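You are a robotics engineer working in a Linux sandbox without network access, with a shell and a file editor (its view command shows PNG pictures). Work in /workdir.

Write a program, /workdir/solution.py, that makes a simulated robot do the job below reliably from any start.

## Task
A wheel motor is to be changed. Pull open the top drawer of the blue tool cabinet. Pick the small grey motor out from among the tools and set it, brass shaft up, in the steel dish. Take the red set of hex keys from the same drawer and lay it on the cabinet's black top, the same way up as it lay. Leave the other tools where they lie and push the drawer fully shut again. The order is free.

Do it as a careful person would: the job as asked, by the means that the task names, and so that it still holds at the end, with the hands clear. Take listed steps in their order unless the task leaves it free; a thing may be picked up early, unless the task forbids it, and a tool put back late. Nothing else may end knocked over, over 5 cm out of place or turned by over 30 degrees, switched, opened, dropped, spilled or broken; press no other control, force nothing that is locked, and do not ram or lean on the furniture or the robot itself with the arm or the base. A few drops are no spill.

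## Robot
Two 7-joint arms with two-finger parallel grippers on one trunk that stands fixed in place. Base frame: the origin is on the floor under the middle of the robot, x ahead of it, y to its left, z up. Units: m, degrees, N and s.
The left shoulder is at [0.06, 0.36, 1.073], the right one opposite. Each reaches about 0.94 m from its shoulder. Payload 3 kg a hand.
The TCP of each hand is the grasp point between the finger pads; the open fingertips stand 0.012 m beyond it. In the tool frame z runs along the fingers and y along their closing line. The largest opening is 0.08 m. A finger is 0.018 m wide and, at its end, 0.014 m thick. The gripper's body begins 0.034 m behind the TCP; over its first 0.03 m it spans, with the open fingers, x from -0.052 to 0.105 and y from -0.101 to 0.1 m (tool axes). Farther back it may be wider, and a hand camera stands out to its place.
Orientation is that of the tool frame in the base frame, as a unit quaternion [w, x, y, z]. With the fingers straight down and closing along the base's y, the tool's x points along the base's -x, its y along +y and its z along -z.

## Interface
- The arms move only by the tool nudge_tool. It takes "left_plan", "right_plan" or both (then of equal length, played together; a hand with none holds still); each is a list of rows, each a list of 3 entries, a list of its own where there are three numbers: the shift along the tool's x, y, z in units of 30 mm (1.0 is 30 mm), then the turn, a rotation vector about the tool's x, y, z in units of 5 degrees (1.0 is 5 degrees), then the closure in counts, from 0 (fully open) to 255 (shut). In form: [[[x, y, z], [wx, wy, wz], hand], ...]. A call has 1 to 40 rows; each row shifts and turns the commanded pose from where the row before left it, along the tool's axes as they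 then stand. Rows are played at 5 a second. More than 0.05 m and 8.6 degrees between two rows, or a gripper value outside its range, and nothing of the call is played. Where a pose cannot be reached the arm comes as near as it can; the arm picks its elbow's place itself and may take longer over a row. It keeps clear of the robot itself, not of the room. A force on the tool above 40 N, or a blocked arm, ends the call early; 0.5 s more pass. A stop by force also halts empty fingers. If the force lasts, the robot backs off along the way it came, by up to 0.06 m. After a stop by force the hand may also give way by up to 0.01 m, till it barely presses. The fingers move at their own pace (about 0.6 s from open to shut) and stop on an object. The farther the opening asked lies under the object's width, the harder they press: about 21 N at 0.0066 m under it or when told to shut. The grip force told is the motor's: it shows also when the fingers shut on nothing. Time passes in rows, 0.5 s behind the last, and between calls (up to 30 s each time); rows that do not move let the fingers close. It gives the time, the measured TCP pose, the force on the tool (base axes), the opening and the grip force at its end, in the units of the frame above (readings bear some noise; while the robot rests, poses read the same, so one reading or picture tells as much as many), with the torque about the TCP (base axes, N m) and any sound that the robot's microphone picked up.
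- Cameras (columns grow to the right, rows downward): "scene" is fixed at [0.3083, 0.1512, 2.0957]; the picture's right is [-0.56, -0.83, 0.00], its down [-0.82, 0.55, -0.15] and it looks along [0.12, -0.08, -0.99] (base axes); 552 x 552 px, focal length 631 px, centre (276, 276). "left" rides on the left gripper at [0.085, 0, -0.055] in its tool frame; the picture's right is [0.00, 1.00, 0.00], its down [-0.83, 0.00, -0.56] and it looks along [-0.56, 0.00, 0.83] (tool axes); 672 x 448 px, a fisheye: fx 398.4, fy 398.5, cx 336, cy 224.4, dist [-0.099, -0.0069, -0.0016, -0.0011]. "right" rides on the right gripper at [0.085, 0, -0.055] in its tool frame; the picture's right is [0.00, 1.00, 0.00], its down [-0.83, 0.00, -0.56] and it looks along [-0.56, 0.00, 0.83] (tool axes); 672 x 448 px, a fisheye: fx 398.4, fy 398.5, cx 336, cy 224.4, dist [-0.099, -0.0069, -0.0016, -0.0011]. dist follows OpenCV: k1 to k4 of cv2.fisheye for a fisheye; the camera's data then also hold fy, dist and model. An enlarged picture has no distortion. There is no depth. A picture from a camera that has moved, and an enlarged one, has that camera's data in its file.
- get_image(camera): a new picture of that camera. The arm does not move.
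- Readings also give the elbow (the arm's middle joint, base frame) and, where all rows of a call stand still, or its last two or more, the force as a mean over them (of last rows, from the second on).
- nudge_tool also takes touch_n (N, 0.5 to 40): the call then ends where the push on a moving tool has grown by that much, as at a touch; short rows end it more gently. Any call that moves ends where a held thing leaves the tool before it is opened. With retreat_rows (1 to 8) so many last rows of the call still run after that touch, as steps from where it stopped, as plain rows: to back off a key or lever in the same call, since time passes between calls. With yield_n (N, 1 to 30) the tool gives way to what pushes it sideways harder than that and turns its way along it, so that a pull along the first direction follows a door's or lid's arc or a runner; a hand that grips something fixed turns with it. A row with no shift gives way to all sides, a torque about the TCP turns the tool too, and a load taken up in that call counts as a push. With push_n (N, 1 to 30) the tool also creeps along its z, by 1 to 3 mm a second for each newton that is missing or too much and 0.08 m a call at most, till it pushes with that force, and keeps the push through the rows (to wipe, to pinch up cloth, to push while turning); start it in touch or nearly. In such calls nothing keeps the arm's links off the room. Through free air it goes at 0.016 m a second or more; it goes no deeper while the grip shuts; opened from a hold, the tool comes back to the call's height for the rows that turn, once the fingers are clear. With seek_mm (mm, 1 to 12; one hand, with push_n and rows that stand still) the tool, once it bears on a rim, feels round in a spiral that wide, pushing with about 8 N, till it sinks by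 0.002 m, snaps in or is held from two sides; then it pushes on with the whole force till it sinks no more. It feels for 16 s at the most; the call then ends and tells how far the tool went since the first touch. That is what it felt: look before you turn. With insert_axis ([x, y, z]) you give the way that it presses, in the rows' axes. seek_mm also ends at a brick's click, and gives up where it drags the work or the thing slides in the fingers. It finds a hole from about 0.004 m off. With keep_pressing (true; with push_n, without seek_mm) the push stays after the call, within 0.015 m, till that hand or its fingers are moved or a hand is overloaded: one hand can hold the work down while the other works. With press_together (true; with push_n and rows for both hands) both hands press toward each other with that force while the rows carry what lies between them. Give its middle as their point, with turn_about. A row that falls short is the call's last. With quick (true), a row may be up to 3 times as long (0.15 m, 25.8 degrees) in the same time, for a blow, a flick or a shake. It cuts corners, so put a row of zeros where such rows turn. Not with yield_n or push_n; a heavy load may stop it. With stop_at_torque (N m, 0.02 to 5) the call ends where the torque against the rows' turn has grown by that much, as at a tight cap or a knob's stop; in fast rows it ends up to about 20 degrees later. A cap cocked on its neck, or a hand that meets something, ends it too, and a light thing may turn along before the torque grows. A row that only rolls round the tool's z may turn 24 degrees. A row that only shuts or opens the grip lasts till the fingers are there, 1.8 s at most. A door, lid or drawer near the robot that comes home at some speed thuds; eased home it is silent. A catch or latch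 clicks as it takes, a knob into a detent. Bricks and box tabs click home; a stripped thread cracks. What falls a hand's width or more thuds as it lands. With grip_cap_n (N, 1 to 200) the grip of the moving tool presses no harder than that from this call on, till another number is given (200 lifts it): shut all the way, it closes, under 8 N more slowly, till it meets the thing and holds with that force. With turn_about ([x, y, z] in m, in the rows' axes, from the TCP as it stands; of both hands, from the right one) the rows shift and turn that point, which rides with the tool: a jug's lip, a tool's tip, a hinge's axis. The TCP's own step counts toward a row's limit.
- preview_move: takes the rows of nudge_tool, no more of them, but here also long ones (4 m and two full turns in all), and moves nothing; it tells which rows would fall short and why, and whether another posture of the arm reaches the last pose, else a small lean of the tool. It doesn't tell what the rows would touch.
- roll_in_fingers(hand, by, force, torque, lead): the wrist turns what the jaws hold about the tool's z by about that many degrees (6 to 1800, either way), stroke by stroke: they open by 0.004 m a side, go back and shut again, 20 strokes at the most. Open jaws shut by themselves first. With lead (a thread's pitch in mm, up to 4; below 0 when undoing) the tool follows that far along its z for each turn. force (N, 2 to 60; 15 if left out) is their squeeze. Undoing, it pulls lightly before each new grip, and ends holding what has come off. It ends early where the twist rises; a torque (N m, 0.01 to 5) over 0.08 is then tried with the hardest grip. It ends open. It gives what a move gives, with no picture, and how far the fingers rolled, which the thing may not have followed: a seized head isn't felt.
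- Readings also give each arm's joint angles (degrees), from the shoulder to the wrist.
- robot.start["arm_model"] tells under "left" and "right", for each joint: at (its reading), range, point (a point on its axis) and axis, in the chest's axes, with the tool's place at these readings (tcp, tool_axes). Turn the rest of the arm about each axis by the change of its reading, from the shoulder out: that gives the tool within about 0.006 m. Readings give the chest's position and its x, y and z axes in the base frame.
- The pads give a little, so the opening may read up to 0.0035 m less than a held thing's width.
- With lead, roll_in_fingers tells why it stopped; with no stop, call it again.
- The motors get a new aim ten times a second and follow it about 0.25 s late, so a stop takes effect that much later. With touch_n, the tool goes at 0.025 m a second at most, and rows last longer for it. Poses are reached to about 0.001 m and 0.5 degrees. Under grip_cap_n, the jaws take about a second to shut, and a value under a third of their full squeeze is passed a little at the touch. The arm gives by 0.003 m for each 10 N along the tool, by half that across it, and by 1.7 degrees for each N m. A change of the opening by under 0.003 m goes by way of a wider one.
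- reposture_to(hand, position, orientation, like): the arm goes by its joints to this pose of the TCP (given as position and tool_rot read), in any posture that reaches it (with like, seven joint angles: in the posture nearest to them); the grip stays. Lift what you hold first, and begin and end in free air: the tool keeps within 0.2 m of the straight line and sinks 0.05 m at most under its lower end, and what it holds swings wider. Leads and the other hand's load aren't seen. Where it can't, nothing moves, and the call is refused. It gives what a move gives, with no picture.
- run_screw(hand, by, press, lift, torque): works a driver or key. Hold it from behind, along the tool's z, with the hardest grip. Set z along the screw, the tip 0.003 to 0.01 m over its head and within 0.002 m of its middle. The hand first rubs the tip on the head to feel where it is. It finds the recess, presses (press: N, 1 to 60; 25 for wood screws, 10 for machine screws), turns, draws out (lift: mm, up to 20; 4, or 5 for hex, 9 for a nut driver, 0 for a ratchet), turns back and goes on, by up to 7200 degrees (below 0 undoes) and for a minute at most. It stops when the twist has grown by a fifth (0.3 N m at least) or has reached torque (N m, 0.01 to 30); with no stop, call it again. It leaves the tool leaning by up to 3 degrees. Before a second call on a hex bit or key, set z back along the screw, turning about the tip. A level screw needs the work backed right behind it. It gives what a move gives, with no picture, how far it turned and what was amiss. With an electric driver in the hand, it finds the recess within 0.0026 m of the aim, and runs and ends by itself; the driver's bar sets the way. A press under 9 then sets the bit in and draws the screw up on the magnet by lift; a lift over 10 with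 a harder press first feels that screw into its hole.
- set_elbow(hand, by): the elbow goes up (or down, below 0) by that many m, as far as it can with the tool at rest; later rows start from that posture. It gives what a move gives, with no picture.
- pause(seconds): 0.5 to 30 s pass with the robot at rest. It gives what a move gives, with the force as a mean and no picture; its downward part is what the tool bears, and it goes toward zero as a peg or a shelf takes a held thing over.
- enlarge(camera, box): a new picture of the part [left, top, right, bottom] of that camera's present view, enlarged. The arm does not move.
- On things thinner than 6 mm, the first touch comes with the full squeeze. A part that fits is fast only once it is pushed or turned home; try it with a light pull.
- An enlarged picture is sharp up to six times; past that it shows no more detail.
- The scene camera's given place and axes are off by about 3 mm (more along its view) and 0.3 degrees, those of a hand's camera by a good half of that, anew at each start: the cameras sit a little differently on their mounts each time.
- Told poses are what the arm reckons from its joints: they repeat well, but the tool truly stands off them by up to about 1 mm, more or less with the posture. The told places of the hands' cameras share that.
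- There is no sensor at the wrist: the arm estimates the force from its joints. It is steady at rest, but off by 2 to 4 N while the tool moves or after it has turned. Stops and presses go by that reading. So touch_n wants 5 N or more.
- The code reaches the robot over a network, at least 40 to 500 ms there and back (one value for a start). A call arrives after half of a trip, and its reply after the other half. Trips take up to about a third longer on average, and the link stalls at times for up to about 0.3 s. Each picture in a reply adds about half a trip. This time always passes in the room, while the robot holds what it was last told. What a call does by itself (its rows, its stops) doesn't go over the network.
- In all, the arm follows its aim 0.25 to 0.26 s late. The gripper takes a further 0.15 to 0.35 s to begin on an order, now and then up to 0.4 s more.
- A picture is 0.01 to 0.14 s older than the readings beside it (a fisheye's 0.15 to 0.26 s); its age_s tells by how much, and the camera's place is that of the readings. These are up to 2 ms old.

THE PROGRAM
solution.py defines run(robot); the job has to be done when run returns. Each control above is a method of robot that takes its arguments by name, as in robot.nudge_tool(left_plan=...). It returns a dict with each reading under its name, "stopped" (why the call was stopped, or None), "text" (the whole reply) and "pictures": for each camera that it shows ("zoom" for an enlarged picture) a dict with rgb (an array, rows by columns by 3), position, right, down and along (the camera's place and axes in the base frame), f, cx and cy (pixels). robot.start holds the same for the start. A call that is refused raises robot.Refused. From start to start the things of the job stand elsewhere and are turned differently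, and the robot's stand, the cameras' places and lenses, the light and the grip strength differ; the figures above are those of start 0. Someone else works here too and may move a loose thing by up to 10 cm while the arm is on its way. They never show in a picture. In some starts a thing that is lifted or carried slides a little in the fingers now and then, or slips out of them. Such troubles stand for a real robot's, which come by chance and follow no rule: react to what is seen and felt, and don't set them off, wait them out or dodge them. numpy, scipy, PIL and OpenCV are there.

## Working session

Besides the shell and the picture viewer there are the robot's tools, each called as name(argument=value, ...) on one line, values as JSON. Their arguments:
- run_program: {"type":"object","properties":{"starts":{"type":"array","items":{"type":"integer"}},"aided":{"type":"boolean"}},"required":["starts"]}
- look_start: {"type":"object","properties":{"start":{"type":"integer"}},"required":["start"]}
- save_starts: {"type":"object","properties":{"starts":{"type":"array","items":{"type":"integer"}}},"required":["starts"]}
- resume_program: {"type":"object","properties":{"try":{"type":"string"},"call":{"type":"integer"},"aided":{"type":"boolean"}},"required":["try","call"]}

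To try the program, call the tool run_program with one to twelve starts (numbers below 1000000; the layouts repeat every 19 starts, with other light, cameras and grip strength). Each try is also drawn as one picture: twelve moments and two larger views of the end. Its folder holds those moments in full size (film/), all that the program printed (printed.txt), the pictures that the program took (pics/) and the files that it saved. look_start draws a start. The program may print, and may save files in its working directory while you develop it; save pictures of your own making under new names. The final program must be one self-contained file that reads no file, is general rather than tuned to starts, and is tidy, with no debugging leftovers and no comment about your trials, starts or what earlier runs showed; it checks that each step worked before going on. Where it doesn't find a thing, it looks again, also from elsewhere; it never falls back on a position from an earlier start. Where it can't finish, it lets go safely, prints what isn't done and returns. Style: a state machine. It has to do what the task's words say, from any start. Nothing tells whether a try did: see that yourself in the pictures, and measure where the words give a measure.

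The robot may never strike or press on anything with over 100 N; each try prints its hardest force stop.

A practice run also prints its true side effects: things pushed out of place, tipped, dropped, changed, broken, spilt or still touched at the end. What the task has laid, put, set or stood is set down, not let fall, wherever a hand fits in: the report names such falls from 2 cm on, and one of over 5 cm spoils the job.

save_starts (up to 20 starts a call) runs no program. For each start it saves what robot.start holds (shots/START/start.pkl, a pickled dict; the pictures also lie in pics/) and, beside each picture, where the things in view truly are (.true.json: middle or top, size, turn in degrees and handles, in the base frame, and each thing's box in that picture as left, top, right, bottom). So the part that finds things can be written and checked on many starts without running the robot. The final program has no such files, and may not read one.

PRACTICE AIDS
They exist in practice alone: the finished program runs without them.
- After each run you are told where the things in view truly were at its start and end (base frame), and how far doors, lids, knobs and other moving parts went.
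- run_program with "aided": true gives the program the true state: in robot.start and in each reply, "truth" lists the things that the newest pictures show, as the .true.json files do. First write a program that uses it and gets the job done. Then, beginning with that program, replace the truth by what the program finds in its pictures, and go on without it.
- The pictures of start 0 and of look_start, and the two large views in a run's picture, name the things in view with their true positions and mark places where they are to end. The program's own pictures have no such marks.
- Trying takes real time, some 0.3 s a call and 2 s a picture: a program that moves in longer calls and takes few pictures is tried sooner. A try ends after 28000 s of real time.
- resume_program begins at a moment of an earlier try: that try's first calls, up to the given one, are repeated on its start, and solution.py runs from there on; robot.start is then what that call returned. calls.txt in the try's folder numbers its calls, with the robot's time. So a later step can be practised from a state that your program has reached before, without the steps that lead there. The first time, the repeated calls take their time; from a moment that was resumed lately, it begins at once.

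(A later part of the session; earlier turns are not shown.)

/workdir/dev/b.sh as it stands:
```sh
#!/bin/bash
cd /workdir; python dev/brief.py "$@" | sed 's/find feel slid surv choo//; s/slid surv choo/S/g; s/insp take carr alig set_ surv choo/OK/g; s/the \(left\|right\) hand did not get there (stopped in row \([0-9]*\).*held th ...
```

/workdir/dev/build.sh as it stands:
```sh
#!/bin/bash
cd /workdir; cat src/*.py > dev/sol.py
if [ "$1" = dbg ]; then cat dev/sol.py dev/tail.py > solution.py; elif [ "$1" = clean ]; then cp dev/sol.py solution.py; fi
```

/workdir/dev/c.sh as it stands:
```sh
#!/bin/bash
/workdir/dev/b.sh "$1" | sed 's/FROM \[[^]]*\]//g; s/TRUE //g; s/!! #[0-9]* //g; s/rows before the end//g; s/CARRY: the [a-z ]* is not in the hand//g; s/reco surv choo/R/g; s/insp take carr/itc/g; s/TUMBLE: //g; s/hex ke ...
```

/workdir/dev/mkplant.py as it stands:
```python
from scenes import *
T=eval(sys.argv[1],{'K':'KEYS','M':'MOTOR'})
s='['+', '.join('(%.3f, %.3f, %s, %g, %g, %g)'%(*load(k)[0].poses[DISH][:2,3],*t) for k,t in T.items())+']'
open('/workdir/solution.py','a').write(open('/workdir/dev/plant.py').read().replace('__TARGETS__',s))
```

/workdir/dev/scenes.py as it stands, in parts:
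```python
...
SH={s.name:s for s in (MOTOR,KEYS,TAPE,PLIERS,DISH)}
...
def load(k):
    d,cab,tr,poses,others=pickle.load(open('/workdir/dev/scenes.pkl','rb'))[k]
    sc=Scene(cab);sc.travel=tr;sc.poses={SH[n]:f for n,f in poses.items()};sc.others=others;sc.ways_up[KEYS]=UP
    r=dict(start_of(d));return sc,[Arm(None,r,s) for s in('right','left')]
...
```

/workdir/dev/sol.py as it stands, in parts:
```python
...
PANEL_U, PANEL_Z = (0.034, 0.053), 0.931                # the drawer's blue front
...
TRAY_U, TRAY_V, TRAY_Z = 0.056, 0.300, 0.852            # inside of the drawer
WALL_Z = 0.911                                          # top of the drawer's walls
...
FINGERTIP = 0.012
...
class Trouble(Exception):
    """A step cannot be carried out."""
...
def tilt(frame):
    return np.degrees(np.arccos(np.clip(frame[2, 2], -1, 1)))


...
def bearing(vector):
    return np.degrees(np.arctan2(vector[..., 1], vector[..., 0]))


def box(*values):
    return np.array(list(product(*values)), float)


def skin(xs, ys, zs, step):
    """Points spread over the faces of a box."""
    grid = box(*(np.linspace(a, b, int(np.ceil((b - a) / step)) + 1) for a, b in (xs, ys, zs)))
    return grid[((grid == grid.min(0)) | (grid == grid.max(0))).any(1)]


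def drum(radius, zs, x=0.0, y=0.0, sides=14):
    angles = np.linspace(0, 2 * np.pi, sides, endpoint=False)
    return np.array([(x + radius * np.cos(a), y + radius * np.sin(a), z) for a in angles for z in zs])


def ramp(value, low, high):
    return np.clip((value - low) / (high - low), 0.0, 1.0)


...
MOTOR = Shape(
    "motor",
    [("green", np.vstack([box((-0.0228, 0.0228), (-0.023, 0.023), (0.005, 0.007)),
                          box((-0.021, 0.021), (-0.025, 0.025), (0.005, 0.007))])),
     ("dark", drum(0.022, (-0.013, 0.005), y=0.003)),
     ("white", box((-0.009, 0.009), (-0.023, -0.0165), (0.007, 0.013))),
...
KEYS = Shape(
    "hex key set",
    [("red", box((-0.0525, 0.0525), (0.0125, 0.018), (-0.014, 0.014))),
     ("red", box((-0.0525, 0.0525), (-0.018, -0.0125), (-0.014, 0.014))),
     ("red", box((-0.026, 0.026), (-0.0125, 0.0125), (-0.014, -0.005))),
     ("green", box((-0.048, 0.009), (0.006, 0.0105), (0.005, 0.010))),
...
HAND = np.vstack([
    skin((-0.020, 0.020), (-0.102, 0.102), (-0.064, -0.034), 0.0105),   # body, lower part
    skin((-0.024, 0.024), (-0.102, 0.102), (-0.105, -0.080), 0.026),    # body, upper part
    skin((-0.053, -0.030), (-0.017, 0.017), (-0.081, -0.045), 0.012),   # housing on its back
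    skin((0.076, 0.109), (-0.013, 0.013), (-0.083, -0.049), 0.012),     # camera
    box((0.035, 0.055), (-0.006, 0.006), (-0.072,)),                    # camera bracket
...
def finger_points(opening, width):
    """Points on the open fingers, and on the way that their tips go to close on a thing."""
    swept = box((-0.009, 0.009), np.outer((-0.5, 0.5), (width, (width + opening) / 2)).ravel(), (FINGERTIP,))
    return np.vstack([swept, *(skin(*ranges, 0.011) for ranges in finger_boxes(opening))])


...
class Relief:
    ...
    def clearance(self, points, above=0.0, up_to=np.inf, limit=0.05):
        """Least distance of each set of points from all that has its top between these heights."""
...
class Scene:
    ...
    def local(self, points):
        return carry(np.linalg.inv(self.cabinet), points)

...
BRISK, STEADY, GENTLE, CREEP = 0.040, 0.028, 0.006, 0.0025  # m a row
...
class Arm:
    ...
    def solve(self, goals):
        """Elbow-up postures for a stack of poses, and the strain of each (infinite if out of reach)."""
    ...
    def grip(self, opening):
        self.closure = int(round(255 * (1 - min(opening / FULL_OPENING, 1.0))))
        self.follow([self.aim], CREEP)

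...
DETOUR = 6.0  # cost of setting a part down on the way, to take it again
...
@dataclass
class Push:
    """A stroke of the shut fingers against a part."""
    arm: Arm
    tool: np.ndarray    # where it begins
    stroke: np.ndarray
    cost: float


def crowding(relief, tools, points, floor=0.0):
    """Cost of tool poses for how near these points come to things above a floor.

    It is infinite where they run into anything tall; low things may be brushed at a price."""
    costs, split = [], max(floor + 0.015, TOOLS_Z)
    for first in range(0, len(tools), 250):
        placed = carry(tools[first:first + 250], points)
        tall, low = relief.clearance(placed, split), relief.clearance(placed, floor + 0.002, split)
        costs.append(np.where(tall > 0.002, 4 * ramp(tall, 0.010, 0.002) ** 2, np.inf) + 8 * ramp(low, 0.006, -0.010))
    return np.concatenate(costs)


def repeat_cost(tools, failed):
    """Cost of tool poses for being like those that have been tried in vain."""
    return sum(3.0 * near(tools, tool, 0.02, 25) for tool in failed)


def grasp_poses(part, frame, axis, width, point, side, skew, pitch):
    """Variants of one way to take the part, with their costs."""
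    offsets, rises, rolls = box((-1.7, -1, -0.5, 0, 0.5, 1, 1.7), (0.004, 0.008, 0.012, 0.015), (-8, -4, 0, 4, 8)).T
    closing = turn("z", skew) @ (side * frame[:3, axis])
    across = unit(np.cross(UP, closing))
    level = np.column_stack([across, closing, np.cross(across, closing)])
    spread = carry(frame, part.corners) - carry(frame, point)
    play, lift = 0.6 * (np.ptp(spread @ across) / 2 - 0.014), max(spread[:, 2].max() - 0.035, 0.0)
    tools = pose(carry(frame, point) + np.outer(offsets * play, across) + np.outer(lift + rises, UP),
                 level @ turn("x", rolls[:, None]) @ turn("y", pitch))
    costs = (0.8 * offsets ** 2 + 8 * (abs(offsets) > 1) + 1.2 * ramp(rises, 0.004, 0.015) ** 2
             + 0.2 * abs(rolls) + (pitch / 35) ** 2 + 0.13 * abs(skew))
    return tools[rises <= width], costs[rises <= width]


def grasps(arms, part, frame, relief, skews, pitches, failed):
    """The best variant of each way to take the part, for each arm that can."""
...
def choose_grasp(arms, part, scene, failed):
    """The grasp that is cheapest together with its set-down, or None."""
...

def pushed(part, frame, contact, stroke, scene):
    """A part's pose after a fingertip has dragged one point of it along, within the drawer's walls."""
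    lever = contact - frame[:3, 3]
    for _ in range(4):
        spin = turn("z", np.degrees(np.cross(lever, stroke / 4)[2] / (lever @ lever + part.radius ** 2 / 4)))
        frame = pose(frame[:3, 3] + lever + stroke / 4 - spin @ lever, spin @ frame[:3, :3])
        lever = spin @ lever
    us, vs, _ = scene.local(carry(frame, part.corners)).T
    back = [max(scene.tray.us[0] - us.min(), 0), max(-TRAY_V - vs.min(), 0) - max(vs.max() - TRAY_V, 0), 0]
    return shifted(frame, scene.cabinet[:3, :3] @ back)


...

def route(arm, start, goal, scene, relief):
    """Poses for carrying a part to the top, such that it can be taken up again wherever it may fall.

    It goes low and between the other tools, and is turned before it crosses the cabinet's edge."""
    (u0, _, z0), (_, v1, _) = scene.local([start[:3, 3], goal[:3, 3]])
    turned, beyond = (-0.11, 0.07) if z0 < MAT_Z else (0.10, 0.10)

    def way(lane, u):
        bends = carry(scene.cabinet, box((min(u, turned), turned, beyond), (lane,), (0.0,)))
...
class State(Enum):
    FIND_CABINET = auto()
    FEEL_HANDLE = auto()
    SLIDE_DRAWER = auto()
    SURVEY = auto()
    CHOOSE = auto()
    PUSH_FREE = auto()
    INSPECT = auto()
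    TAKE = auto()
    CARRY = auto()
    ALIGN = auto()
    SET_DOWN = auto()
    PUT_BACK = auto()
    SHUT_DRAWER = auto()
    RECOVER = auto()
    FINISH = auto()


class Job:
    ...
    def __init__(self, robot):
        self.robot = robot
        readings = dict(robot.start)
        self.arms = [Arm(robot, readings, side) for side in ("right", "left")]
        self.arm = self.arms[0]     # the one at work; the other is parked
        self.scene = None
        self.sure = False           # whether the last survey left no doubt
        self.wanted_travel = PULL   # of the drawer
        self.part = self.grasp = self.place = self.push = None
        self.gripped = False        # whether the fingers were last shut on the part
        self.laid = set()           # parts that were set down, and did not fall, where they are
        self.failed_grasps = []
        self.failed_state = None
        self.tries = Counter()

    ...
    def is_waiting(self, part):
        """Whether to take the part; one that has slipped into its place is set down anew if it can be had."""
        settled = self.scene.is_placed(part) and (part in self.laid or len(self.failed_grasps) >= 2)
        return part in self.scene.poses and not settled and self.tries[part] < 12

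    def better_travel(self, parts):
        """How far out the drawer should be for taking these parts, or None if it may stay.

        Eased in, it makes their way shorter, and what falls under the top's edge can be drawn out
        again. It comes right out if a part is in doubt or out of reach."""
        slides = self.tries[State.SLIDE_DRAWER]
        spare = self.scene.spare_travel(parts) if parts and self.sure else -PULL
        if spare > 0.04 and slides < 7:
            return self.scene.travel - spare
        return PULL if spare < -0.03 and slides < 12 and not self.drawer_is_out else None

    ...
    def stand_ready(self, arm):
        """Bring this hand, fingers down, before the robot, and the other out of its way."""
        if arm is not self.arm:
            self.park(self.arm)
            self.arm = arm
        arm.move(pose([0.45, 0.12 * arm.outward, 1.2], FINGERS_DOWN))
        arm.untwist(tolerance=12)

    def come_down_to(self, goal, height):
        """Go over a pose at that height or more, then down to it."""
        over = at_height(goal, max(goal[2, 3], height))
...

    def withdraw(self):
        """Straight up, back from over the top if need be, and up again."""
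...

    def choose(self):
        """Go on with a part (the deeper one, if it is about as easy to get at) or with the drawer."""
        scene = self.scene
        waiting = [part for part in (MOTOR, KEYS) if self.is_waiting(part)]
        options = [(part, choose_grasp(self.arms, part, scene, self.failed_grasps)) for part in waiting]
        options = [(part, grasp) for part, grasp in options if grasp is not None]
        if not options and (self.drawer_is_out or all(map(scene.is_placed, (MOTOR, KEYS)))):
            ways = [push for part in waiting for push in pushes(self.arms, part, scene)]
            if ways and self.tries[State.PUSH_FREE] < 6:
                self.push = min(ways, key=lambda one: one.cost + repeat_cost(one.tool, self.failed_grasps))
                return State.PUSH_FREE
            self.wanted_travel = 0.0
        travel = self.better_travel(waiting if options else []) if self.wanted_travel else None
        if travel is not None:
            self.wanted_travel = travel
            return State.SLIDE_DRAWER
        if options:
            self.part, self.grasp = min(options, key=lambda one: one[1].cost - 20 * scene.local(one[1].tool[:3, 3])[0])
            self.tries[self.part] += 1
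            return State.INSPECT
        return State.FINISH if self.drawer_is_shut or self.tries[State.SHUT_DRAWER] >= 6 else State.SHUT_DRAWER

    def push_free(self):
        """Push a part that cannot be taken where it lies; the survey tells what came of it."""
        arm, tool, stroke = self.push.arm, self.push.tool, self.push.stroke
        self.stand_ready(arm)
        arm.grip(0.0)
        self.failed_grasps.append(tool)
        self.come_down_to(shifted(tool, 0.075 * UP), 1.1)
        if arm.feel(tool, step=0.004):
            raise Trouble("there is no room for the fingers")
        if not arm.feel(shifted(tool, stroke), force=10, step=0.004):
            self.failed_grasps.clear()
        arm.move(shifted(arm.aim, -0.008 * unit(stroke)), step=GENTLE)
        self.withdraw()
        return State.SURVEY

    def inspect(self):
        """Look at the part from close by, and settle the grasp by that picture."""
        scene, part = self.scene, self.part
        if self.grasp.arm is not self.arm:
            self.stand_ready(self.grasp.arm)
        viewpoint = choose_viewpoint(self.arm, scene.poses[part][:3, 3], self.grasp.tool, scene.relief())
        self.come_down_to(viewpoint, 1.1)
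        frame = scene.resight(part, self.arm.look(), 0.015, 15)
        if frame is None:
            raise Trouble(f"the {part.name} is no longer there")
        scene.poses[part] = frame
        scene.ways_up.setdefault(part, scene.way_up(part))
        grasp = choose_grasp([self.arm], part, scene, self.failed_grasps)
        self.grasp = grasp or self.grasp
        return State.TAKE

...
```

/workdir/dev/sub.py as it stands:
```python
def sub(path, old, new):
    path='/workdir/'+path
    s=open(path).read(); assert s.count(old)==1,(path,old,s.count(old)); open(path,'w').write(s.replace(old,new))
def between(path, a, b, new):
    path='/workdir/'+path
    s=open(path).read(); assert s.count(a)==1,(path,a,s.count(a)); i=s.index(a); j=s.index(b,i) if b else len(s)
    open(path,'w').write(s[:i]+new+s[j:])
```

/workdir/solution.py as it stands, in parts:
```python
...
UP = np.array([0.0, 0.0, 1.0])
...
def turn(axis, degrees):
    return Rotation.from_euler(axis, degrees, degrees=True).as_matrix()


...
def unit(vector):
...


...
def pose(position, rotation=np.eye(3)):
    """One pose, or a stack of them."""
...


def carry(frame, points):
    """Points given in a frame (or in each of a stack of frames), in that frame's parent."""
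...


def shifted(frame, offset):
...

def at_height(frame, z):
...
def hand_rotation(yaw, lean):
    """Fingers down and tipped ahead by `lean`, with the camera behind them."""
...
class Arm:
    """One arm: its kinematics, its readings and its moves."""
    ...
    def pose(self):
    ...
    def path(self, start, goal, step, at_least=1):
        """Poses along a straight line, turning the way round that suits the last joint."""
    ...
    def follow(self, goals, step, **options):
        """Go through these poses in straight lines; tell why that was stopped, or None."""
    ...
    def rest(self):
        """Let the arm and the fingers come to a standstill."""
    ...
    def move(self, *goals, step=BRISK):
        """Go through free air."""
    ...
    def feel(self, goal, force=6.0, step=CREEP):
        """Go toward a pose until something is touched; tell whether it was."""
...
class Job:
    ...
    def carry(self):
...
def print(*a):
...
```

```bash
cd /workdir && for a in 53:181 53:200 53:223 58:287 44:114 30:98; do s=${a%:*}; n=${a#*:}; L=runs/029_start$s/log.txt; grep -B7 -A1 "^    #$n " $L | grep -E "seen|grasp|#$n |#$((n+1)) " | sed 's/dish[^|]*| //; s/| moto[^|]*//; s/J \[.*//' | cut -c1-170; done; grep -B3 -A3 "^    #136 " runs/029_start53/log.txt | cut -c1-150; grep -B1 -A3 "^    #44[3] " runs/029_start53/log.txt | cut -c1-190; grep -B5 "SLIDE_DRAWER" runs/029_start53/log.txt | cut -c1-150
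```

```text
  seen: hex  [ 0. -2.] -1 t0/0 | tape [-2. -3.] -1 t0/1 cpu 2.5
  grasp: hex key set right cost 17.4 [ 0.463 -0.249  0.878] w 0.036 op 0.067 hold [0.039 0.002 0.019]
    #181 385s nudge r n19 T6 [0.4634, -0.2498, 0.8875] ypr 40 -10 -8 F [-0.3, 1.8, -0.3] op 0.0669 0.0 
  seen: hex  [-2. -1.] 1 t0/0 | tape [-2. -3.] -2 t0/1 cpu 3.7
  grasp: hex key set right cost 17.6 [ 0.46  -0.247  0.878] w 0.036 op 0.067 hold [-0.039 -0.002  0.019]
    #200 429s nudge r n19 T6 [0.46, -0.2465, 0.8879] ypr -139 10 8 F [0.9, -1.0, -0.7] op 0.0669 0.1 
    #201 431s nudge r n1 [0.4616, -0.2443, 0.8933] ypr -139 9 8 F [1.2, 1.1, 9.7] op 0.0 30.4 
  seen: hex  [ 1. -3.] -0 t0/0 | tape [-1. -3.] 1 t0/1 cpu 3.3
  grasp: hex key set right cost 14.2 [ 0.442 -0.256  0.881] w 0.036 op 0.067 hold [0.018 0.001 0.022]
    #223 474s nudge r n19 T6 [0.4427, -0.2558, 0.8922] ypr 43 -20 -4 F [-0.6, 0.3, 1.9] op 0.0666 0.1 
    #224 476s nudge r n1 [0.4437, -0.2542, 0.8945] ypr 43 -20 -4 F [-1.8, 1.0, 6.8] op 0.0 33.1 
  seen: hex  [-0. -1.] -1 t0/0 
  grasp: hex key set right cost 19.7 [ 0.471 -0.145  0.878] w 0.036 op 0.067 hold [ 0.024 -0.002  0.036]
    #287 659s nudge r n19 T6 [0.471, -0.1444, 0.8904] ypr 42 -39 8 F [1.6, -0.8, 0.7] op 0.067 0.0 
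  seen: hex  [1. 1.] 0 t0/0 | tape [-0. -0.] 2 t0/1 cpu 2.7
  grasp: hex key set left cost 18.4 [ 0.549 -0.227  0.881] w 0.036 op 0.067 hold [ 0.034 -0.002  0.028]
    #114 313s nudge l n19 T6 [0.549, -0.2267, 0.8891] ypr -131 -20 8 F [0.1, -1.7, 1.1] op 0.0666 0.1 
  seen: hex  [2. 1.] -0 t0/0 | tape [-1.  1.] -1 t0/1 cpu 2.9
  grasp: hex key set left cost 20.6 [ 0.531 -0.166  0.878] w 0.036 op 0.067 hold [-0.03  -0.002  0.031]
    #98 212s nudge l n19 T6 [0.5303, -0.1651, 0.8875] ypr -18 30 8 F [0.2, 0.4, 1.0] op 0.0669 0.1 
    #133 283s nudge l n1 [0.45, 0.1206, 1.2001] ypr 0 0 -0 F [1.1, 0.0, 0.2] op 0.0 33.2 J [32, -19, 0, 120, 0, 79, 32]  
    #134 287s nudge l n16 [0.4205, -0.2726, 0.9537] ypr -90 -0 0 F [7.2, 2.5, -2.2] op 0.0 33.6 J [49, 40, 16, 79, -11, 63, -24]  
    #135 291s nudge l n19 T6 [0.4205, -0.2731, 0.8791] ypr -90 -0 -0 F [0.1, -0.8, 3.0] op 0.0 33.3 J [51, 45, 13, 81, -11, 56, -24]  
    #136 295s nudge l n18 T10 [0.3651, -0.2315, 0.8794] ypr -90 -0 -0 F [0.6, -0.7, -4.1] op 0.0 32.7 J [50, 34, 14, 100, -11, 47, -20]  
        TRUE hex key [0.31, -0.273, 0.866] yaw -169.0 tilt 0 FROM [0.348, -0.28, 0.866]
    #137 296s nudge l n2 [0.3707, -0.2362, 0.8794] ypr -90 -0 -0 F [-2.0, 0.3, -3.3] op 0.0 33.3 J [50, 35, 14, 98, -11, 48, -21]  
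    #138 299s nudge l n11 [0.3709, -0.2356, 1.1512] ypr -90 -0 0 F [-0.6, 0.7, -2.6] op 0.0 32.9 J [48, 22, 18, 78, -7, 81, -24]  
    #442 957s nudge r n1 [0.4452, -0.2523, 0.9558] ypr -142 20 8 F [-5.6, -0.8, 5.9] op 0.0671 0.0 J [58, -7, -37, 142, -19, 64, -183]  
    #443 961s nudge r n19 T6 [0.4458, -0.2533, 0.8884] ypr -142 20 8 F [2.4, -0.2, -1.0] op 0.0671 0.1 J [57, 3, -37, 144, -15, 52, -185] STOP stopped in row 19 (right hand): the force on th
    #444 963s nudge r n1 [0.4471, -0.2504, 0.894] ypr -142 20 8 F [0.0, -0.5, 0.6] op 0.008 0.0 J [57, 3, -37, 144, -14, 52, -185] STOP stopped in row 1 (right hand): the force on the tool p
        TRUE hex key [0.409, -0.275, 0.866] yaw -171.0 tilt 0 FROM [0.414, -0.276, 0.866]
    #445 964s nudge r n1 [0.4469, -0.2505, 0.8937] ypr -142 20 8 F [0.2, -1.0, -1.5] op 0.0672 0.0 J [57, 3, -37, 144, -14, 52, -185]  
    #367 780s nudge r n22 [0.2729, 0.12, 1.0798] ypr 90 -0 -85 F [5.3, 3.2, -4.0] op 0.0599 0.1 J [55, 3, 34, 134, -89, 87, 47]  
    #368 781s nudge r n6 [0.2726, 0.1202, 0.9162] ypr 89 0 -85 F [4.6, 3.1, -3.1] op 0.0599 0.2 J [62, 27, 27, 130, -96, 95, 64]  
    #369 782s nudge r n1 [0.2726, 0.1197, 0.9162] ypr 91 -0 -85 F [5.1, 3.3, -3.6] op 0.0599 0.0 J [62, 27, 27, 130, -96, 95, 64]  
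    #370 783s nudge r n4 [0.3107, 0.1201, 0.9164] ypr 90 -0 -85 F [3.1, 3.5, -4.8] op 0.0599 0.1 J [60, 27, 25, 130, -100, 92, 64]  
    #371 785s nudge r n1 [0.3121, 0.1195, 0.9242] ypr 87 0 -87 F [3.2, -2.7, 15.0] op 0.0139 43.1 J [60, 27, 25, 130, -100, 93, 64]  
SLIDE_DRAWER: the fingers did not get the handle
--
    #484 1040s nudge r n22 [0.273, 0.1197, 1.0804] ypr 85 0 -85 F [5.2, 3.2, -4.8] op 0.0596 0.1 J [57, 3, 32, 134, -89, 87, 47]  
    #485 1042s nudge r n6 [0.273, 0.1206, 0.9171] ypr 87 0 -85 F [4.6, 3.2, -5.2] op 0.0596 0.1 J [62, 27, 27, 130, -96, 95, 65]  
    #486 1042s nudge r n1 [0.2732, 0.1204, 0.9173] ypr 87 0 -85 F [5.4, 3.4, -6.0] op 0.0596 0.1 J [62, 27, 27, 130, -96, 95, 65]  
    #487 1044s nudge r n4 [0.3117, 0.12, 0.9175] ypr 87 0 -85 F [3.4, 2.5, -5.9] op 0.0596 0.0 J [60, 27, 24, 130, -100, 92, 64]  
    #488 1045s nudge r n1 [0.3129, 0.1201, 0.9222] ypr 82 0 -87 F [2.1, 0.8, 4.6] op 0.0123 42.8 J [60, 27, 24, 130, -100, 94, 64]  
SLIDE_DRAWER: the fingers did not get the handle
```

```bash
cd /workdir && python - <<'E'
import sys;sys.path.insert(0,'dev')
from sub import *
between('src/g_plan.py','    closing = turn("z", skew) @ (side','    costs = (0.8 * offsets','''    closing = side * frame[:3, axis]
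    across = unit(np.cross(UP, closing))
    level = turn("z", skew) @ np.column_stack([across, closing, np.cross(across, closing)])
    spread = carry(frame, part.corners) - carry(frame, point)
    play, lift = 0.6 * (np.ptp(spread @ across) / 2 - 0.014), max(spread[:, 2].max() - 0.035, 0.0)
    tools = pose(carry(frame, point) + np.outer(offsets * play, across) + np.outer(lift + rises, UP),
                 level @ turn("x", rolls[:, None]) @ turn("y", pitch))
''')
E
dev/build.sh clean; cat >> solution.py <<'E'

np.set_printoptions(precision=4, suppress=True)
def run(robot):
    r = dict(robot.start); r["arm_model"] = ARM
    r["pictures"] = {"left": robot.get_image(camera="left")["pictures"]["left"]}
    arm = Arm(robot, r, "left"); arm.closure = 255
    def keys():
        T = {t["name"]: t for t in robot.get_image(camera="left")["truth"]}
        t = T["hex key set"]; print("  keys", t["centre"], t["yaw"], t["tilt"], T.get("top tool cabinet drawer", {}).get("now")); return np.array(t["centre"]), t["yaw"]
    for push, dz, yaw, off in ((3, 0, -90, 0.0), (6, 0, -90, 0.0), (0, 0.001, -90, 0), (0, 0.002, -90, 0), (4, 0, 0, 0.0), (4, 0, -90, 0.04)):
        c, y = keys()
        tool = pose(c + turn("z", y) @ [off, 0, 0.05], hand_rotation(yaw, 0))
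        arm.move(at_height(arm.aim, 0.96), at_height(tool, 0.96), tool)
        print(push, dz, yaw, off, arm.feel(shifted(tool, -0.045 * UP)), arm.pose[:3, 3], r["left_contact_force"])
        if dz: arm.move(shifted(arm.aim, -dz * UP), step=0.002)
        s = arm.follow([shifted(arm.aim, [0, 0.03, 0])], 0.003, **({"push_n": push} if push else {}))
        print("  ", s, arm.pose[:3, 3], r["left_contact_force"]); arm.rest()
        arm.move(at_height(arm.aim, 0.97))
    keys()
E
python - <<'E'
import pickle
r=pickle.load(open('/workdir/runs/029_start53/start.pkl','rb'))
open('/workdir/solution.py','a').write('ARM = %r\n'%r['arm_model'])
E
```

```text
(no output)
```

resume_program(try="029_start53", call=134, aided=true)

```text
start 53: the program ran to its end; ended at 346 s after 40 calls; force stops 0; side effects: hex key set was dropped, not set down; picture: runs/030_start53/film.png
truly, at the start (base frame, m): top tool cabinet drawer middle [0.711, 0.0, 0.872], slid to 0.0 (shut 0.0, open 0.375); weigh dish top [0.679, 0.047, 0.971], turned 71.0 degrees; tool cabinet top top [0.81, 0.0, 0.96], turned -90.0 degrees; weighing dish middle [0.679, 0.047, 0.977], turned 71.0 degrees; solder reel middle [0.9, -0.2, 0.972], turned 180.0 degrees; solder reel middle [0.95, -0.27, 0.972], turned 180.0 degrees
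truly, at the end (base frame, m): top tool cabinet drawer middle [0.351, 0.0, 0.872], slid to 0.3605 (shut 0.0, open 0.375); spare wheel motor middle [0.678, 0.046, 0.984], turned 120.0 degrees; weigh dish top [0.679, 0.047, 0.971], turned 71.0 degrees; hex key set middle [0.348, -0.137, 0.866], turned -180.0 degrees; tool cabinet top top [0.81, 0.0, 0.96], turned -90.0 degrees; tape measure middle [0.461, -0.131, 0.886], turned 180.0 degrees; cross screwdriver middle [0.341, 0.119, 0.867], turned -90.0 degrees; flat screwdriver middle [0.401, 0.119, 0.867], turned -90.0 degrees; torch middle [0.55, -0.181, 0.874], turned -90.0 degrees; pliers middle [0.493, 0.118, 0.86], turned -90.0 degrees; motor shaft middle [0.675, 0.044, 1.001], turned to -0.0 degrees (shut 0.0, open 360.0); weighing dish middle [0.679, 0.047, 0.977], turned 71.0 degrees
truly, parts that move: top tool cabinet drawer slides from 0 (shut) to 375 (open) mm: 0 at the start, 0 to 360.7 on the way, 360.5 at the end; second tool cabinet drawer slides from 0 (shut) to 375 (open) mm: 0 at the start, 0 to 0 on the way, 0 at the end; third tool cabinet drawer slides from 0 (shut) to 375 (open) mm: 0 at the start, 0 to 0 on the way, 0 at the end; fourth tool cabinet drawer slides from 0 (shut) to 375 (open) mm: 0 at the start, 0 to 0 on the way, 0 at the end; motor shaft turns from 0 (shut) to 360 (open) degrees: -0 at the start, -0 to -0 on the way, -0 at the end
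  keys [0.348, -0.28, 0.866] -180.0 0 0.3607
3 0 -90 0.0 True [ 0.3478 -0.2799  0.8924] [0.7, -2.3, 1.0]
   None [ 0.3483 -0.2501  0.8924] [0.8, -4.7, 2.5]
  keys [0.349, -0.253, 0.866] -180.0 0 0.3607
6 0 -90 0.0 True [ 0.349  -0.2524  0.8924] [1.3, -0.3, -0.7]
   None [ 0.3491 -0.2246  0.8924] [1.5, -5.0, 7.9]
  keys [0.349, -0.225, 0.866] -180.0 0 0.3607
0 0.001 -90 0 True [ 0.3491 -0.2235  0.8925] [0.3, 1.0, -0.4]
   None [ 0.3491 -0.1936  0.8925] [0.4, -4.2, 2.7]
  keys [0.349, -0.196, 0.866] -180.0 0 0.3607
0 0.002 -90 0 True [ 0.3492 -0.1956  0.8924] [-2.0, -0.4, 0.5]
   None [ 0.3491 -0.1667  0.8924] [-1.8, -3.2, 1.8]
  keys [0.348, -0.166, 0.866] -180.0 0 0.3607
4 0 0 0.0 True [ 0.3481 -0.1658  0.8922] [1.5, -0.2, -1.0]
   None [ 0.3476 -0.1362  0.8924] [0.4, -1.5, 2.8]
  keys [0.348, -0.137, 0.866] -180.0 0 0.3607
4 0 -90 0.04 True [ 0.3079 -0.1361  0.8964] [1.3, -0.8, 0.8]
   None [ 0.3074 -0.1065  0.8959] [0.8, -2.8, 4.6]
  keys [0.348, -0.137, 0.866] -180.0 0 0.3605
```

```bash
cd /workdir && cat $(ls -d runs/030*)/printed.txt | cut -c1-200 | head -40
```

```text
  keys [0.348, -0.28, 0.866] -180.0 0 0.3607
3 0 -90 0.0 True [ 0.3478 -0.2799  0.8924] [0.7, -2.3, 1.0]
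   None [ 0.3483 -0.2501  0.8924] [0.8, -4.7, 2.5]
  keys [0.349, -0.253, 0.866] -180.0 0 0.3607
6 0 -90 0.0 True [ 0.349  -0.2524  0.8924] [1.3, -0.3, -0.7]
   None [ 0.3491 -0.2246  0.8924] [1.5, -5.0, 7.9]
  keys [0.349, -0.225, 0.866] -180.0 0 0.3607
0 0.001 -90 0 True [ 0.3491 -0.2235  0.8925] [0.3, 1.0, -0.4]
   None [ 0.3491 -0.1936  0.8925] [0.4, -4.2, 2.7]
  keys [0.349, -0.196, 0.866] -180.0 0 0.3607
0 0.002 -90 0 True [ 0.3492 -0.1956  0.8924] [-2.0, -0.4, 0.5]
   None [ 0.3491 -0.1667  0.8924] [-1.8, -3.2, 1.8]
  keys [0.348, -0.166, 0.866] -180.0 0 0.3607
4 0 0 0.0 True [ 0.3481 -0.1658  0.8922] [1.5, -0.2, -1.0]
   None [ 0.3476 -0.1362  0.8924] [0.4, -1.5, 2.8]
  keys [0.348, -0.137, 0.866] -180.0 0 0.3607
4 0 -90 0.04 True [ 0.3079 -0.1361  0.8964] [1.3, -0.8, 0.8]
   None [ 0.3074 -0.1065  0.8959] [0.8, -2.8, 4.6]
  keys [0.348, -0.137, 0.866] -180.0 0 0.3605
```

```bash
cd /workdir && python - <<'E'
import sys;sys.path.insert(0,'dev')
from sub import *
G='src/g_plan.py'
between(G,'class Push:','def crowding(','''class Drag:
    """A way to draw a part along the drawer's floor, with the shut fingers pressing on it."""
    arm: Arm
    tool: np.ndarray    # where the fingers touch it
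    stroke: np.ndarray
    cost: float


''')
between(G,'def pushed(','def route(','''def presses(part, frame):
    """Tool poses with the shut fingertips on top of the part, and their costs."""
    corners = carry(frame, part.corners)
    top = corners[corners[:, 2] > corners[:, 2].max() - 0.002]
    outermost = top[np.unique((top @ drum(1.0, (0.0,), sides=8).T).argmax(0))]
    contacts = np.vstack([top.mean(0), 0.3 * top.mean(0) + 0.7 * outermost])
    yaws, leans = box(range(0, 360, 15), range(-45, 46, 15)).T
    rotations = np.array([hand_rotation(yaw, lean) for yaw, lean in zip(yaws, leans)])
    tips = FINGERTIP * rotations[:, :, 2] + 0.009 * np.sign(leans)[:, None] * rotations[:, :, 0]
    costs = (np.arange(len(contacts)) > 0)[:, None] + (leans / 35) ** 2
    return pose(contacts[:, None] - tips, rotations).reshape(-1, 4, 4), costs.ravel()


def drags(arms, part, scene, failed):
    """The best way of each arm to draw a hemmed-in part to each place near by where it can be taken."""
    frame, relief = scene.poses[part], scene.relief(without=part)
    body = skin(*zip(part.corners.min(0), part.corners.max(0)), 0.012)
    hand = np.vstack([finger_points(0.0, 0.0), HAND])
    tools, costs = presses(part, frame)
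    costs += DETOUR + crowding(relief, tools, hand) + repeat_cost(tools, failed)
    tools, costs = tools[np.isfinite(costs)], costs[np.isfinite(costs)]
    if frame[2, 3] > WALL_Z or not len(tools):
        return
    strains = {arm: arm.solve(tools)[1] for arm in arms}
    for stroke in np.vstack([drum(length, (0.0,), sides=16) for length in (0.045, 0.09)]):
        steps = np.linspace(0.0, stroke, 4)
        room = relief.clearance(carry(shifted(frame, steps), body), TRAY_Z, PANEL_Z)
        if room[1:].min() < min(room[0], 0.006) - 0.002:
            continue
        after = min((one.cost for one in grasps(arms, part, shifted(frame, stroke), relief, (0,), (-30, 0, 30), [])),
                    default=np.inf)
        on_the_way = np.max([crowding(relief, shifted(tools, step), hand) for step in steps[1:]], 0)
        for arm in arms:
            totals = costs + strains[arm] + on_the_way + after + 10 * np.linalg.norm(stroke)
            if np.isfinite(totals).any():
                yield Drag(arm, tools[np.argmin(totals)], stroke, totals.min())


''')
sub(G,'box((-1.7, -1, -0.5, 0, 0.5, 1, 1.7), (0.004','box((-1, -0.5, 0, 0.5, 1), (0.004')
between(G,'    costs = (0.8 * offsets ** 2 + 8','    return tools[rises','''    costs = 0.8 * offsets ** 2 + 1.2 * ramp(rises, 0.004, 0.015) ** 2 + 0.2 * abs(rolls)
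    costs += (pitch / 35) ** 2 + 0.13 * abs(skew)
''')
J='src/h_job.py'
s=open(J).read().replace('PUSH_FREE','DRAG_FREE').replace('self.place = self.push = None','self.place = self.drag = None');open(J,'w').write(s)
between(J,'    def choose(self):','    def inspect(self):','''    def choose(self):
        """Go on with a part (the deeper one, if it is about as easy to get at) or with the drawer."""
        scene = self.scene
        waiting = [part for part in (MOTOR, KEYS) if self.is_waiting(part)]
        options = [(part, way) for part in waiting for way in self.ways_to_get(part)]
        if not options and (self.drawer_is_out or all(map(scene.is_placed, (MOTOR, KEYS)))):
            self.wanted_travel = 0.0
        travel = self.better_travel(waiting if options else []) if self.wanted_travel else None
        if travel is not None:
            self.wanted_travel = travel
            return State.SLIDE_DRAWER
        if not options:
            return State.FINISH if self.drawer_is_shut or self.tries[State.SHUT_DRAWER] >= 6 else State.SHUT_DRAWER
        self.part, way = min(options, key=lambda one: one[1].cost - 20 * scene.local(scene.poses[one[0]][:3, 3])[0])
        if isinstance(way, Drag):
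            self.drag = way
            return State.DRAG_FREE
        self.grasp = way
        self.tries[self.part] += 1
        return State.INSPECT

    def drag_free(self):
        """Draw the part into the open; the survey tells what came of it."""
        arm, tool = self.drag.arm, self.drag.tool
        self.stand_ready(arm)
        arm.grip(0.0)
        self.failed_grasps.append(tool)
        self.come_down_to(shifted(tool, 0.06 * UP), 1.1)
        if not arm.feel(shifted(tool, -0.008 * UP)) or abs(arm.pose[2, 3] - tool[2, 3]) > 0.004:
            raise Trouble(f"the fingers did not come down on the {self.part.name}")
        arm.move(shifted(arm.aim, -0.002 * UP), step=CREEP)
        if not arm.feel(shifted(arm.aim, self.drag.stroke), force=12, step=0.004):
            self.failed_grasps.clear()
        self.withdraw()
        return State.SURVEY

''')
sub(J,'''    def better_travel(self, parts):
''','''    def ways_to_get(self, part):
        """The best grasp of the part and, unless that is a good one, the ways to drag it first."""
        grasp = choose_grasp(self.arms, part, self.scene, self.failed_grasps)
        if grasp is not None:
            yield grasp
        if (grasp is None or grasp.cost > DETOUR + 1) and self.tries[State.DRAG_FREE] < 8:
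            yield from drags(self.arms, part, self.scene, self.failed_grasps)

    def better_travel(self, parts):
''')
E
dev/build.sh dbg; awk 'length>120' dev/sol.py; cat > dev/t26.py <<'E'
from scenes import *
import time
cases=[c for f in sys.argv[1:] for c in pickle.load(open('/workdir/dev/hard%s.pkl'%f,'rb'))]
if '1' in sys.argv[1:]:
    sc,_=load(6);cases.append((6,KEYS.name,pose([0.575,-0.179,0.866],turn('z',-47)),'none'))
for k,nm,f,c in cases:
    sc,arms=load(k);part=SH[nm];sc.poses[part]=f;t0=time.time()
    sc.poses.pop(MOTOR if part is KEYS else KEYS)
    g=choose_grasp(arms,part,sc,[])
    s='%d %s %s %d '%(k,nm[:3],np.round(sc.local(f[:3,3])[:2]*100),bearing(f[:3,0]))
    if g: s+='grasp %.1f w%g'%(g.cost,g.width)
    ps=sorted(drags(arms,part,sc,[]),key=lambda p:p.cost)
    print(s,len(ps),[(round(p.cost,1),np.round(sc.local(p.tool[:3,3])*100,1),round(180-tilt(p.tool)),np.round(p.stroke[:2]*100,1)) for p in ps[:1]],'%.0fs'%(time.time()-t0))
if '2' in sys.argv[1:]:
    for k in range(19):
        sc,arms=load(k);print(k,[(lambda g:g and round(g.cost,1))(choose_grasp(arms,p,sc,[])) for p in (MOTOR,KEYS)],end=' ')
E
cd dev; (OMP_NUM_THREADS=1 python t26.py 1 > o1.txt 2>&1 &  OMP_NUM_THREADS=1 python t26.py 2 > o2.txt 2>&1; wait); cat o1.txt o2.txt | sed 's/array//g; s/np.float64//g'
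```

```text
4 mot [-26.  25.] 1 grasp 10.7 w0.008 4 [((10.3), ([-25.7,  25.8,  90.1]), 0, ([-0., -9.]))] 6s
15 hex [-20. -28.] -176  20 [((8.3), ([-16.7, -26. ,  89.2]), 0, ([0., 9.]))] 4s
13 hex [-20. -27.] 170  20 [((7.0), ([-20. , -26.6,  89.2]), 0, ([3.4, 8.3]))] 5s
15 hex [-18. -27.] -176  20 [((6.9), ([-17.6, -27.3,  89.2]), 0, ([0., 9.]))] 5s
2 hex [ -6. -18.] -88 grasp 15.8 w0.036 12 [((7.1), ([ -6.2, -18.4,  89.2]), 0, ([-4.5,  0. ]))] 3s
15 hex [-18. -27.] -176  20 [((6.9), ([-17.5, -26.7,  89.2]), 0, ([0., 9.]))] 5s
18 mot [-26. -25.] 150 grasp 9.8 w0.008 20 [((7.4), ([-26.6, -25.2,  90.1]), 0, ([8.3, 3.4]))] 9s
6 hex [ -2. -18.] -46  20 [((8.1), ([ -1.8, -17.8,  89.4]), 15, ([-8.3, -3.4]))] 4s
6 hex [ -4. -20.] -87  16 [((6.9), ([ -3.2, -19.8,  89.4]), 15, ([-4.5,  0. ]))] 4s
4 mot [-25.  27.] 1 grasp 12.1 w0.008 4 [((10.1), ([-25.1,  27.2,  90.1]), 0, ([-0., -9.]))] 6s
6 hex [ -1. -22.] -87  4 [((9.3), ([ -1.7, -18.7,  89.4]), 15, ([-8.3,  3.4]))] 4s
13 hex [-15. -26.] 170  20 [((6.9), ([-14.7, -26.1,  89.2]), 0, ([-3.4,  8.3]))] 7s
15 hex [-15. -27.] -176  20 [((6.9), ([-15.4, -27.4,  89.2]), 0, ([0., 9.]))] 6s
18 mot [-23. -26.] 150 grasp 8.2 w0.008 28 [((7.2), ([-22.7, -26.1,  90.1]), 0, ([3.4, 8.3]))] 11s
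0 [(1.7), (3.9)] 1 [(1.1), (0.5)] 2 [(4.8), (0.7)] 3 [(1.0), (0.5)] 4 [(3.0), (0.4)] 5 [(2.3), (0.7)] 6 [(0.6), (0.5)] 7 [(0.5), (2.3)] 8 [(0.2), (3.2)] 9 [(0.7), (0.6)] 10 [(1.2), (2.4)] 11 [(1.1), (0.4)] 12 [(1.2), (7.3)] 13 [(0.8), (2.3)] 14 [(1.5), (1.5)] 15 [(2.3), (3.0)] 16 [(0.6), (0.3)] 17 [(0.3), (2.9)] 18 [(4.4), (0.5)] 
```

```bash
cd /workdir && dev/build.sh dbg; cd dev; python mkplant.py '{15:(K,-0.20,-0.278,0),4:(M,-0.262,0.258,0),6:(K,-0.005,-0.22,-87),18:(M,-0.26,-0.25,150),11:(K,-0.025,-0.179,-47),1:(K,-0.28,-0.10,90)}'
```

```text
(no output)
```

run_program(starts=[53,42,44,56,30,58], aided=true)

```text
start 53: the program ran to its end; ended at 875 s after 381 calls; force stops 0; side effects: none; picture: runs/031_start53/film.png
truly, at the start (base frame, m): top tool cabinet drawer middle [0.711, 0.0, 0.872], slid to 0.0 (shut 0.0, open 0.375); weigh dish top [0.679, 0.047, 0.971], turned 71.0 degrees; tool cabinet top top [0.81, 0.0, 0.96], turned -90.0 degrees; weighing dish middle [0.679, 0.047, 0.977], turned 71.0 degrees; solder reel middle [0.9, -0.2, 0.972], turned 180.0 degrees; solder reel middle [0.95, -0.27, 0.972], turned 180.0 degrees
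truly, at the end (base frame, m): top tool cabinet drawer middle [0.711, 0.0, 0.872], slid to -0.0 (shut 0.0, open 0.375); spare wheel motor middle [0.68, 0.048, 0.984], turned 91.0 degrees; weigh dish top [0.679, 0.047, 0.971], turned 71.0 degrees; hex key set middle [0.689, -0.243, 0.974], turned 165.0 degrees; tool cabinet top top [0.81, 0.0, 0.96], turned -90.0 degrees
truly, parts that move: top tool cabinet drawer slides from 0 (shut) to 375 (open) mm: 0 at the start, 0 to 359.3 on the way, -0 at the end; second tool cabinet drawer slides from 0 (shut) to 375 (open) mm: 0 at the start, 0 to 0 on the way, 0 at the end; third tool cabinet drawer slides from 0 (shut) to 375 (open) mm: 0 at the start, 0 to 0 on the way, 0 at the end; fourth tool cabinet drawer slides from 0 (shut) to 375 (open) mm: 0 at the start, 0 to 0 on the way, 0 at the end; motor shaft turns from 0 (shut) to 360 (open) degrees: 0 at the start, 0 to 0 on the way, -0 at the end

start 42: the program ran to its end; ended at 449 s after 176 calls; force stops 0; side effects: none; picture: runs/031_start42/film.png
truly, at the start (base frame, m): top tool cabinet drawer middle [0.761, 0.05, 0.872], slid to 0.0 (shut 0.0, open 0.375); weigh dish top [0.707, 0.099, 0.971], turned 54.0 degrees; tool cabinet top top [0.86, 0.05, 0.96], turned -90.0 degrees; weighing dish middle [0.707, 0.099, 0.977], turned 54.0 degrees
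truly, at the end (base frame, m): top tool cabinet drawer middle [0.761, 0.05, 0.872], slid to -0.0 (shut 0.0, open 0.375); spare wheel motor middle [0.703, 0.101, 0.984], turned 0.0 degrees; weigh dish top [0.707, 0.099, 0.971], turned 54.0 degrees; hex key set middle [0.728, -0.193, 0.974], turned 0.0 degrees; tool cabinet top top [0.86, 0.05, 0.96], turned -90.0 degrees
truly, parts that move: top tool cabinet drawer slides from 0 (shut) to 375 (open) mm: 0 at the start, 0 to 361.3 on the way, -0 at the end; second tool cabinet drawer slides from 0 (shut) to 375 (open) mm: 0 at the start, 0 to 0 on the way, 0 at the end; third tool cabinet drawer slides from 0 (shut) to 375 (open) mm: 0 at the start, 0 to 0 on the way, 0 at the end; fourth tool cabinet drawer slides from 0 (shut) to 375 (open) mm: 0 at the start, 0 to 0 on the way, 0 at the end; motor shaft turns from 0 (shut) to 360 (open) degrees: 0 at the start, -0.8 to 0 on the way, -0.8 at the end

start 44: the program ran to its end; ended at 410 s after 154 calls; force stops 0; side effects: none; picture: runs/031_start44/film.png
truly, at the start (base frame, m): top tool cabinet drawer middle [0.761, 0.0, 0.872], slid to 0.0 (shut 0.0, open 0.375); weigh dish top [0.848, 0.097, 0.971], turned 94.0 degrees; tool cabinet top top [0.86, 0.0, 0.96], turned -90.0 degrees; ring binder middle [0.92, 0.28, 1.119], turned -90.0 degrees; weighing dish middle [0.848, 0.097, 0.977], turned 94.0 degrees; solder reel middle [0.95, -0.2, 0.972], turned 180.0 degrees
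truly, at the end (base frame, m): top tool cabinet drawer middle [0.761, 0.0, 0.872], slid to -0.0 (shut 0.0, open 0.375); spare wheel motor middle [0.849, 0.098, 0.984], turned 90.0 degrees; weigh dish top [0.848, 0.097, 0.971], turned 94.0 degrees; hex key set middle [0.729, -0.238, 0.974], turned -15.0 degrees; tool cabinet top top [0.86, 0.0, 0.96], turned -90.0 degrees
truly, parts that move: top tool cabinet drawer slides from 0 (shut) to 375 (open) mm: 0 at the start, 0 to 360.7 on the way, -0 at the end; second tool cabinet drawer slides from 0 (shut) to 375 (open) mm: 0 at the start, 0 to 0 on the way, 0 at the end; third tool cabinet drawer slides from 0 (shut) to 375 (open) mm: 0 at the start, 0 to 0 on the way, 0 at the end; fourth tool cabinet drawer slides from 0 (shut) to 375 (open) mm: 0 at the start, 0 to 0 on the way, 0 at the end; motor shaft turns from 0 (shut) to 360 (open) degrees: 0 at the start, 0 to 0 on the way, 0 at the end

start 56: the program ran to its end; ended at 469 s after 183 calls; force stops 0; side effects: none; picture: runs/031_start56/film.png
truly, at the start (base frame, m): top tool cabinet drawer middle [0.711, 0.2, 0.872], slid to 0.0 (shut 0.0, open 0.375); weigh dish top [0.776, 0.182, 0.971], turned -9.0 degrees; tool cabinet top top [0.81, 0.2, 0.96], turned -90.0 degrees; weighing dish middle [0.776, 0.182, 0.977], turned -9.0 degrees; solder reel middle [0.9, 0.0, 0.972], turned 180.0 degrees
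truly, at the end (base frame, m): top tool cabinet drawer middle [0.711, 0.2, 0.872], slid to -0.0 (shut 0.0, open 0.375); spare wheel motor middle [0.777, 0.183, 0.984], turned -180.0 degrees; weigh dish top [0.776, 0.182, 0.971], turned -9.0 degrees; hex key set middle [0.68, -0.043, 0.974], turned -15.0 degrees; tool cabinet top top [0.81, 0.2, 0.96], turned -90.0 degrees
truly, parts that move: top tool cabinet drawer slides from 0 (shut) to 375 (open) mm: 0 at the start, 0 to 358.6 on the way, -0 at the end; second tool cabinet drawer slides from 0 (shut) to 375 (open) mm: 0 at the start, 0 to 0 on the way, 0 at the end; third tool cabinet drawer slides from 0 (shut) to 375 (open) mm: 0 at the start, 0 to 0 on the way, 0 at the end; fourth tool cabinet drawer slides from 0 (shut) to 375 (open) mm: 0 at the start, 0 to 0 on the way, 0 at the end; motor shaft turns from 0 (shut) to 360 (open) degrees: 0 at the start, -16.6 to 0 on the way, -16.6 at the end

start 30: the program ran to its end; ended at 337 s after 154 calls; force stops 0; side effects: none; picture: runs/031_start30/film.png
truly, at the start (base frame, m): top tool cabinet drawer middle [0.761, 0.0, 0.872], slid to 0.0 (shut 0.0, open 0.375); weigh dish top [0.858, 0.1, 0.971], turned -154.0 degrees; tool cabinet top top [0.86, 0.0, 0.96], turned -90.0 degrees
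truly, at the end (base frame, m): top tool cabinet drawer middle [0.761, 0.0, 0.872], slid to -0.0 (shut 0.0, open 0.375); spare wheel motor middle [0.859, 0.101, 0.984], turned 105.0 degrees; weigh dish top [0.858, 0.1, 0.971], turned -154.0 degrees; hex key set middle [0.726, -0.238, 0.974], turned -15.0 degrees; tool cabinet top top [0.86, 0.0, 0.96], turned -90.0 degrees
truly, parts that move: top tool cabinet drawer slides from 0 (shut) to 375 (open) mm: 0 at the start, 0 to 360.9 on the way, -0 at the end; second tool cabinet drawer slides from 0 (shut) to 375 (open) mm: 0 at the start, 0 to 0 on the way, 0 at the end; third tool cabinet drawer slides from 0 (shut) to 375 (open) mm: 0 at the start, 0 to 0 on the way, 0 at the end; fourth tool cabinet drawer slides from 0 (shut) to 375 (open) mm: 0 at the start, 0 to 0 on the way, 0 at the end; motor shaft turns from 0 (shut) to 360 (open) degrees: -0 at the start, -0 to -0 on the way, 0 at the end

start 58: the program ran to its end; ended at 293 s after 146 calls; force stops 0; side effects: none; picture: runs/031_start58/film.png
truly, at the start (base frame, m): top tool cabinet drawer middle [0.761, 0.0, 0.872], slid to 0.0 (shut 0.0, open 0.375); weigh dish top [0.787, -0.025, 0.971], turned -159.0 degrees; tool cabinet top top [0.86, 0.0, 0.96], turned -90.0 degrees; weighing dish middle [0.787, -0.025, 0.977], turned -159.0 degrees; ring binder middle [0.92, 0.28, 1.119], turned -90.0 degrees
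truly, at the end (base frame, m): top tool cabinet drawer middle [0.761, 0.0, 0.872], slid to -0.0 (shut 0.0, open 0.375); spare wheel motor middle [0.787, -0.023, 0.984], turned -15.0 degrees; weigh dish top [0.787, -0.025, 0.971], turned -159.0 degrees; hex key set middle [0.728, -0.24, 0.974], turned 165.0 degrees; tool cabinet top top [0.86, 0.0, 0.96], turned -90.0 degrees
truly, parts that move: top tool cabinet drawer slides from 0 (shut) to 375 (open) mm: 0 at the start, 0 to 361 on the way, -0 at the end; second tool cabinet drawer slides from 0 (shut) to 375 (open) mm: 0 at the start, 0 to 0 on the way, 0 at the end; third tool cabinet drawer slides from 0 (shut) to 375 (open) mm: 0 at the start, 0 to 0 on the way, 0 at the end; fourth tool cabinet drawer slides from 0 (shut) to 375 (open) mm: 0 at the start, 0 to 0 on the way, 0 at the end; motor shaft turns from 0 (shut) to 360 (open) degrees: 0 at the start, 0 to 0 on the way, -0 at the end
```

```bash
cd /workdir && dev/c.sh '031*' 1000
```

```text
031_start30 insp take plant keys [ 0.573 -0.18 0.942] #44 hex key [0.571, -0.179, 0.866] yaw -47.0 tilt 0 R OK drag surv choo OK END
031_start42 insp take plant motor [0.337 0.305 0.932] #60 spare w [0.337, 0.304, 0.865] yaw 1.0 tilt 0 R S OK OK END
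031_start44 insp take plant keys [ 0.595 -0.221 0.986] [#44 'thud'] #44 hex key [0.595, -0.219, 0.866] yaw -87.0 tilt 0 R OK drag surv choo OK END
031_start53 insp take plant keys [ 0.359 -0.283 0.93 ] [touch #43] #44 hex key [0.349, -0.276, 0.87] yaw 180.0 tilt 90 R itc #92 spare w [0.306, -0.123, 0.865] yaw 149.0 tilt 0 CARRY: slip row 8 R OK drag surv #181 hex key [0.385, -0.192, 0.87] yaw -179.0 tilt 90 choo itc #222 hex key [0.405, -0.206, 0.87] yaw 172.0 tilt 90 CARRY: slip row 13 R OK itc alig set_ surv choo OK END
031_start56 insp take plant motor [ 0.29 -0.058 0.917] #48 spare w [0.291, -0.058, 0.865] yaw 151.0 tilt 0 R OK S drag surv choo OK END
031_start58 insp take plant keys [ 0.317 -0.101 0.95 ] CARRY: slip row 7 R S OK OK END
```

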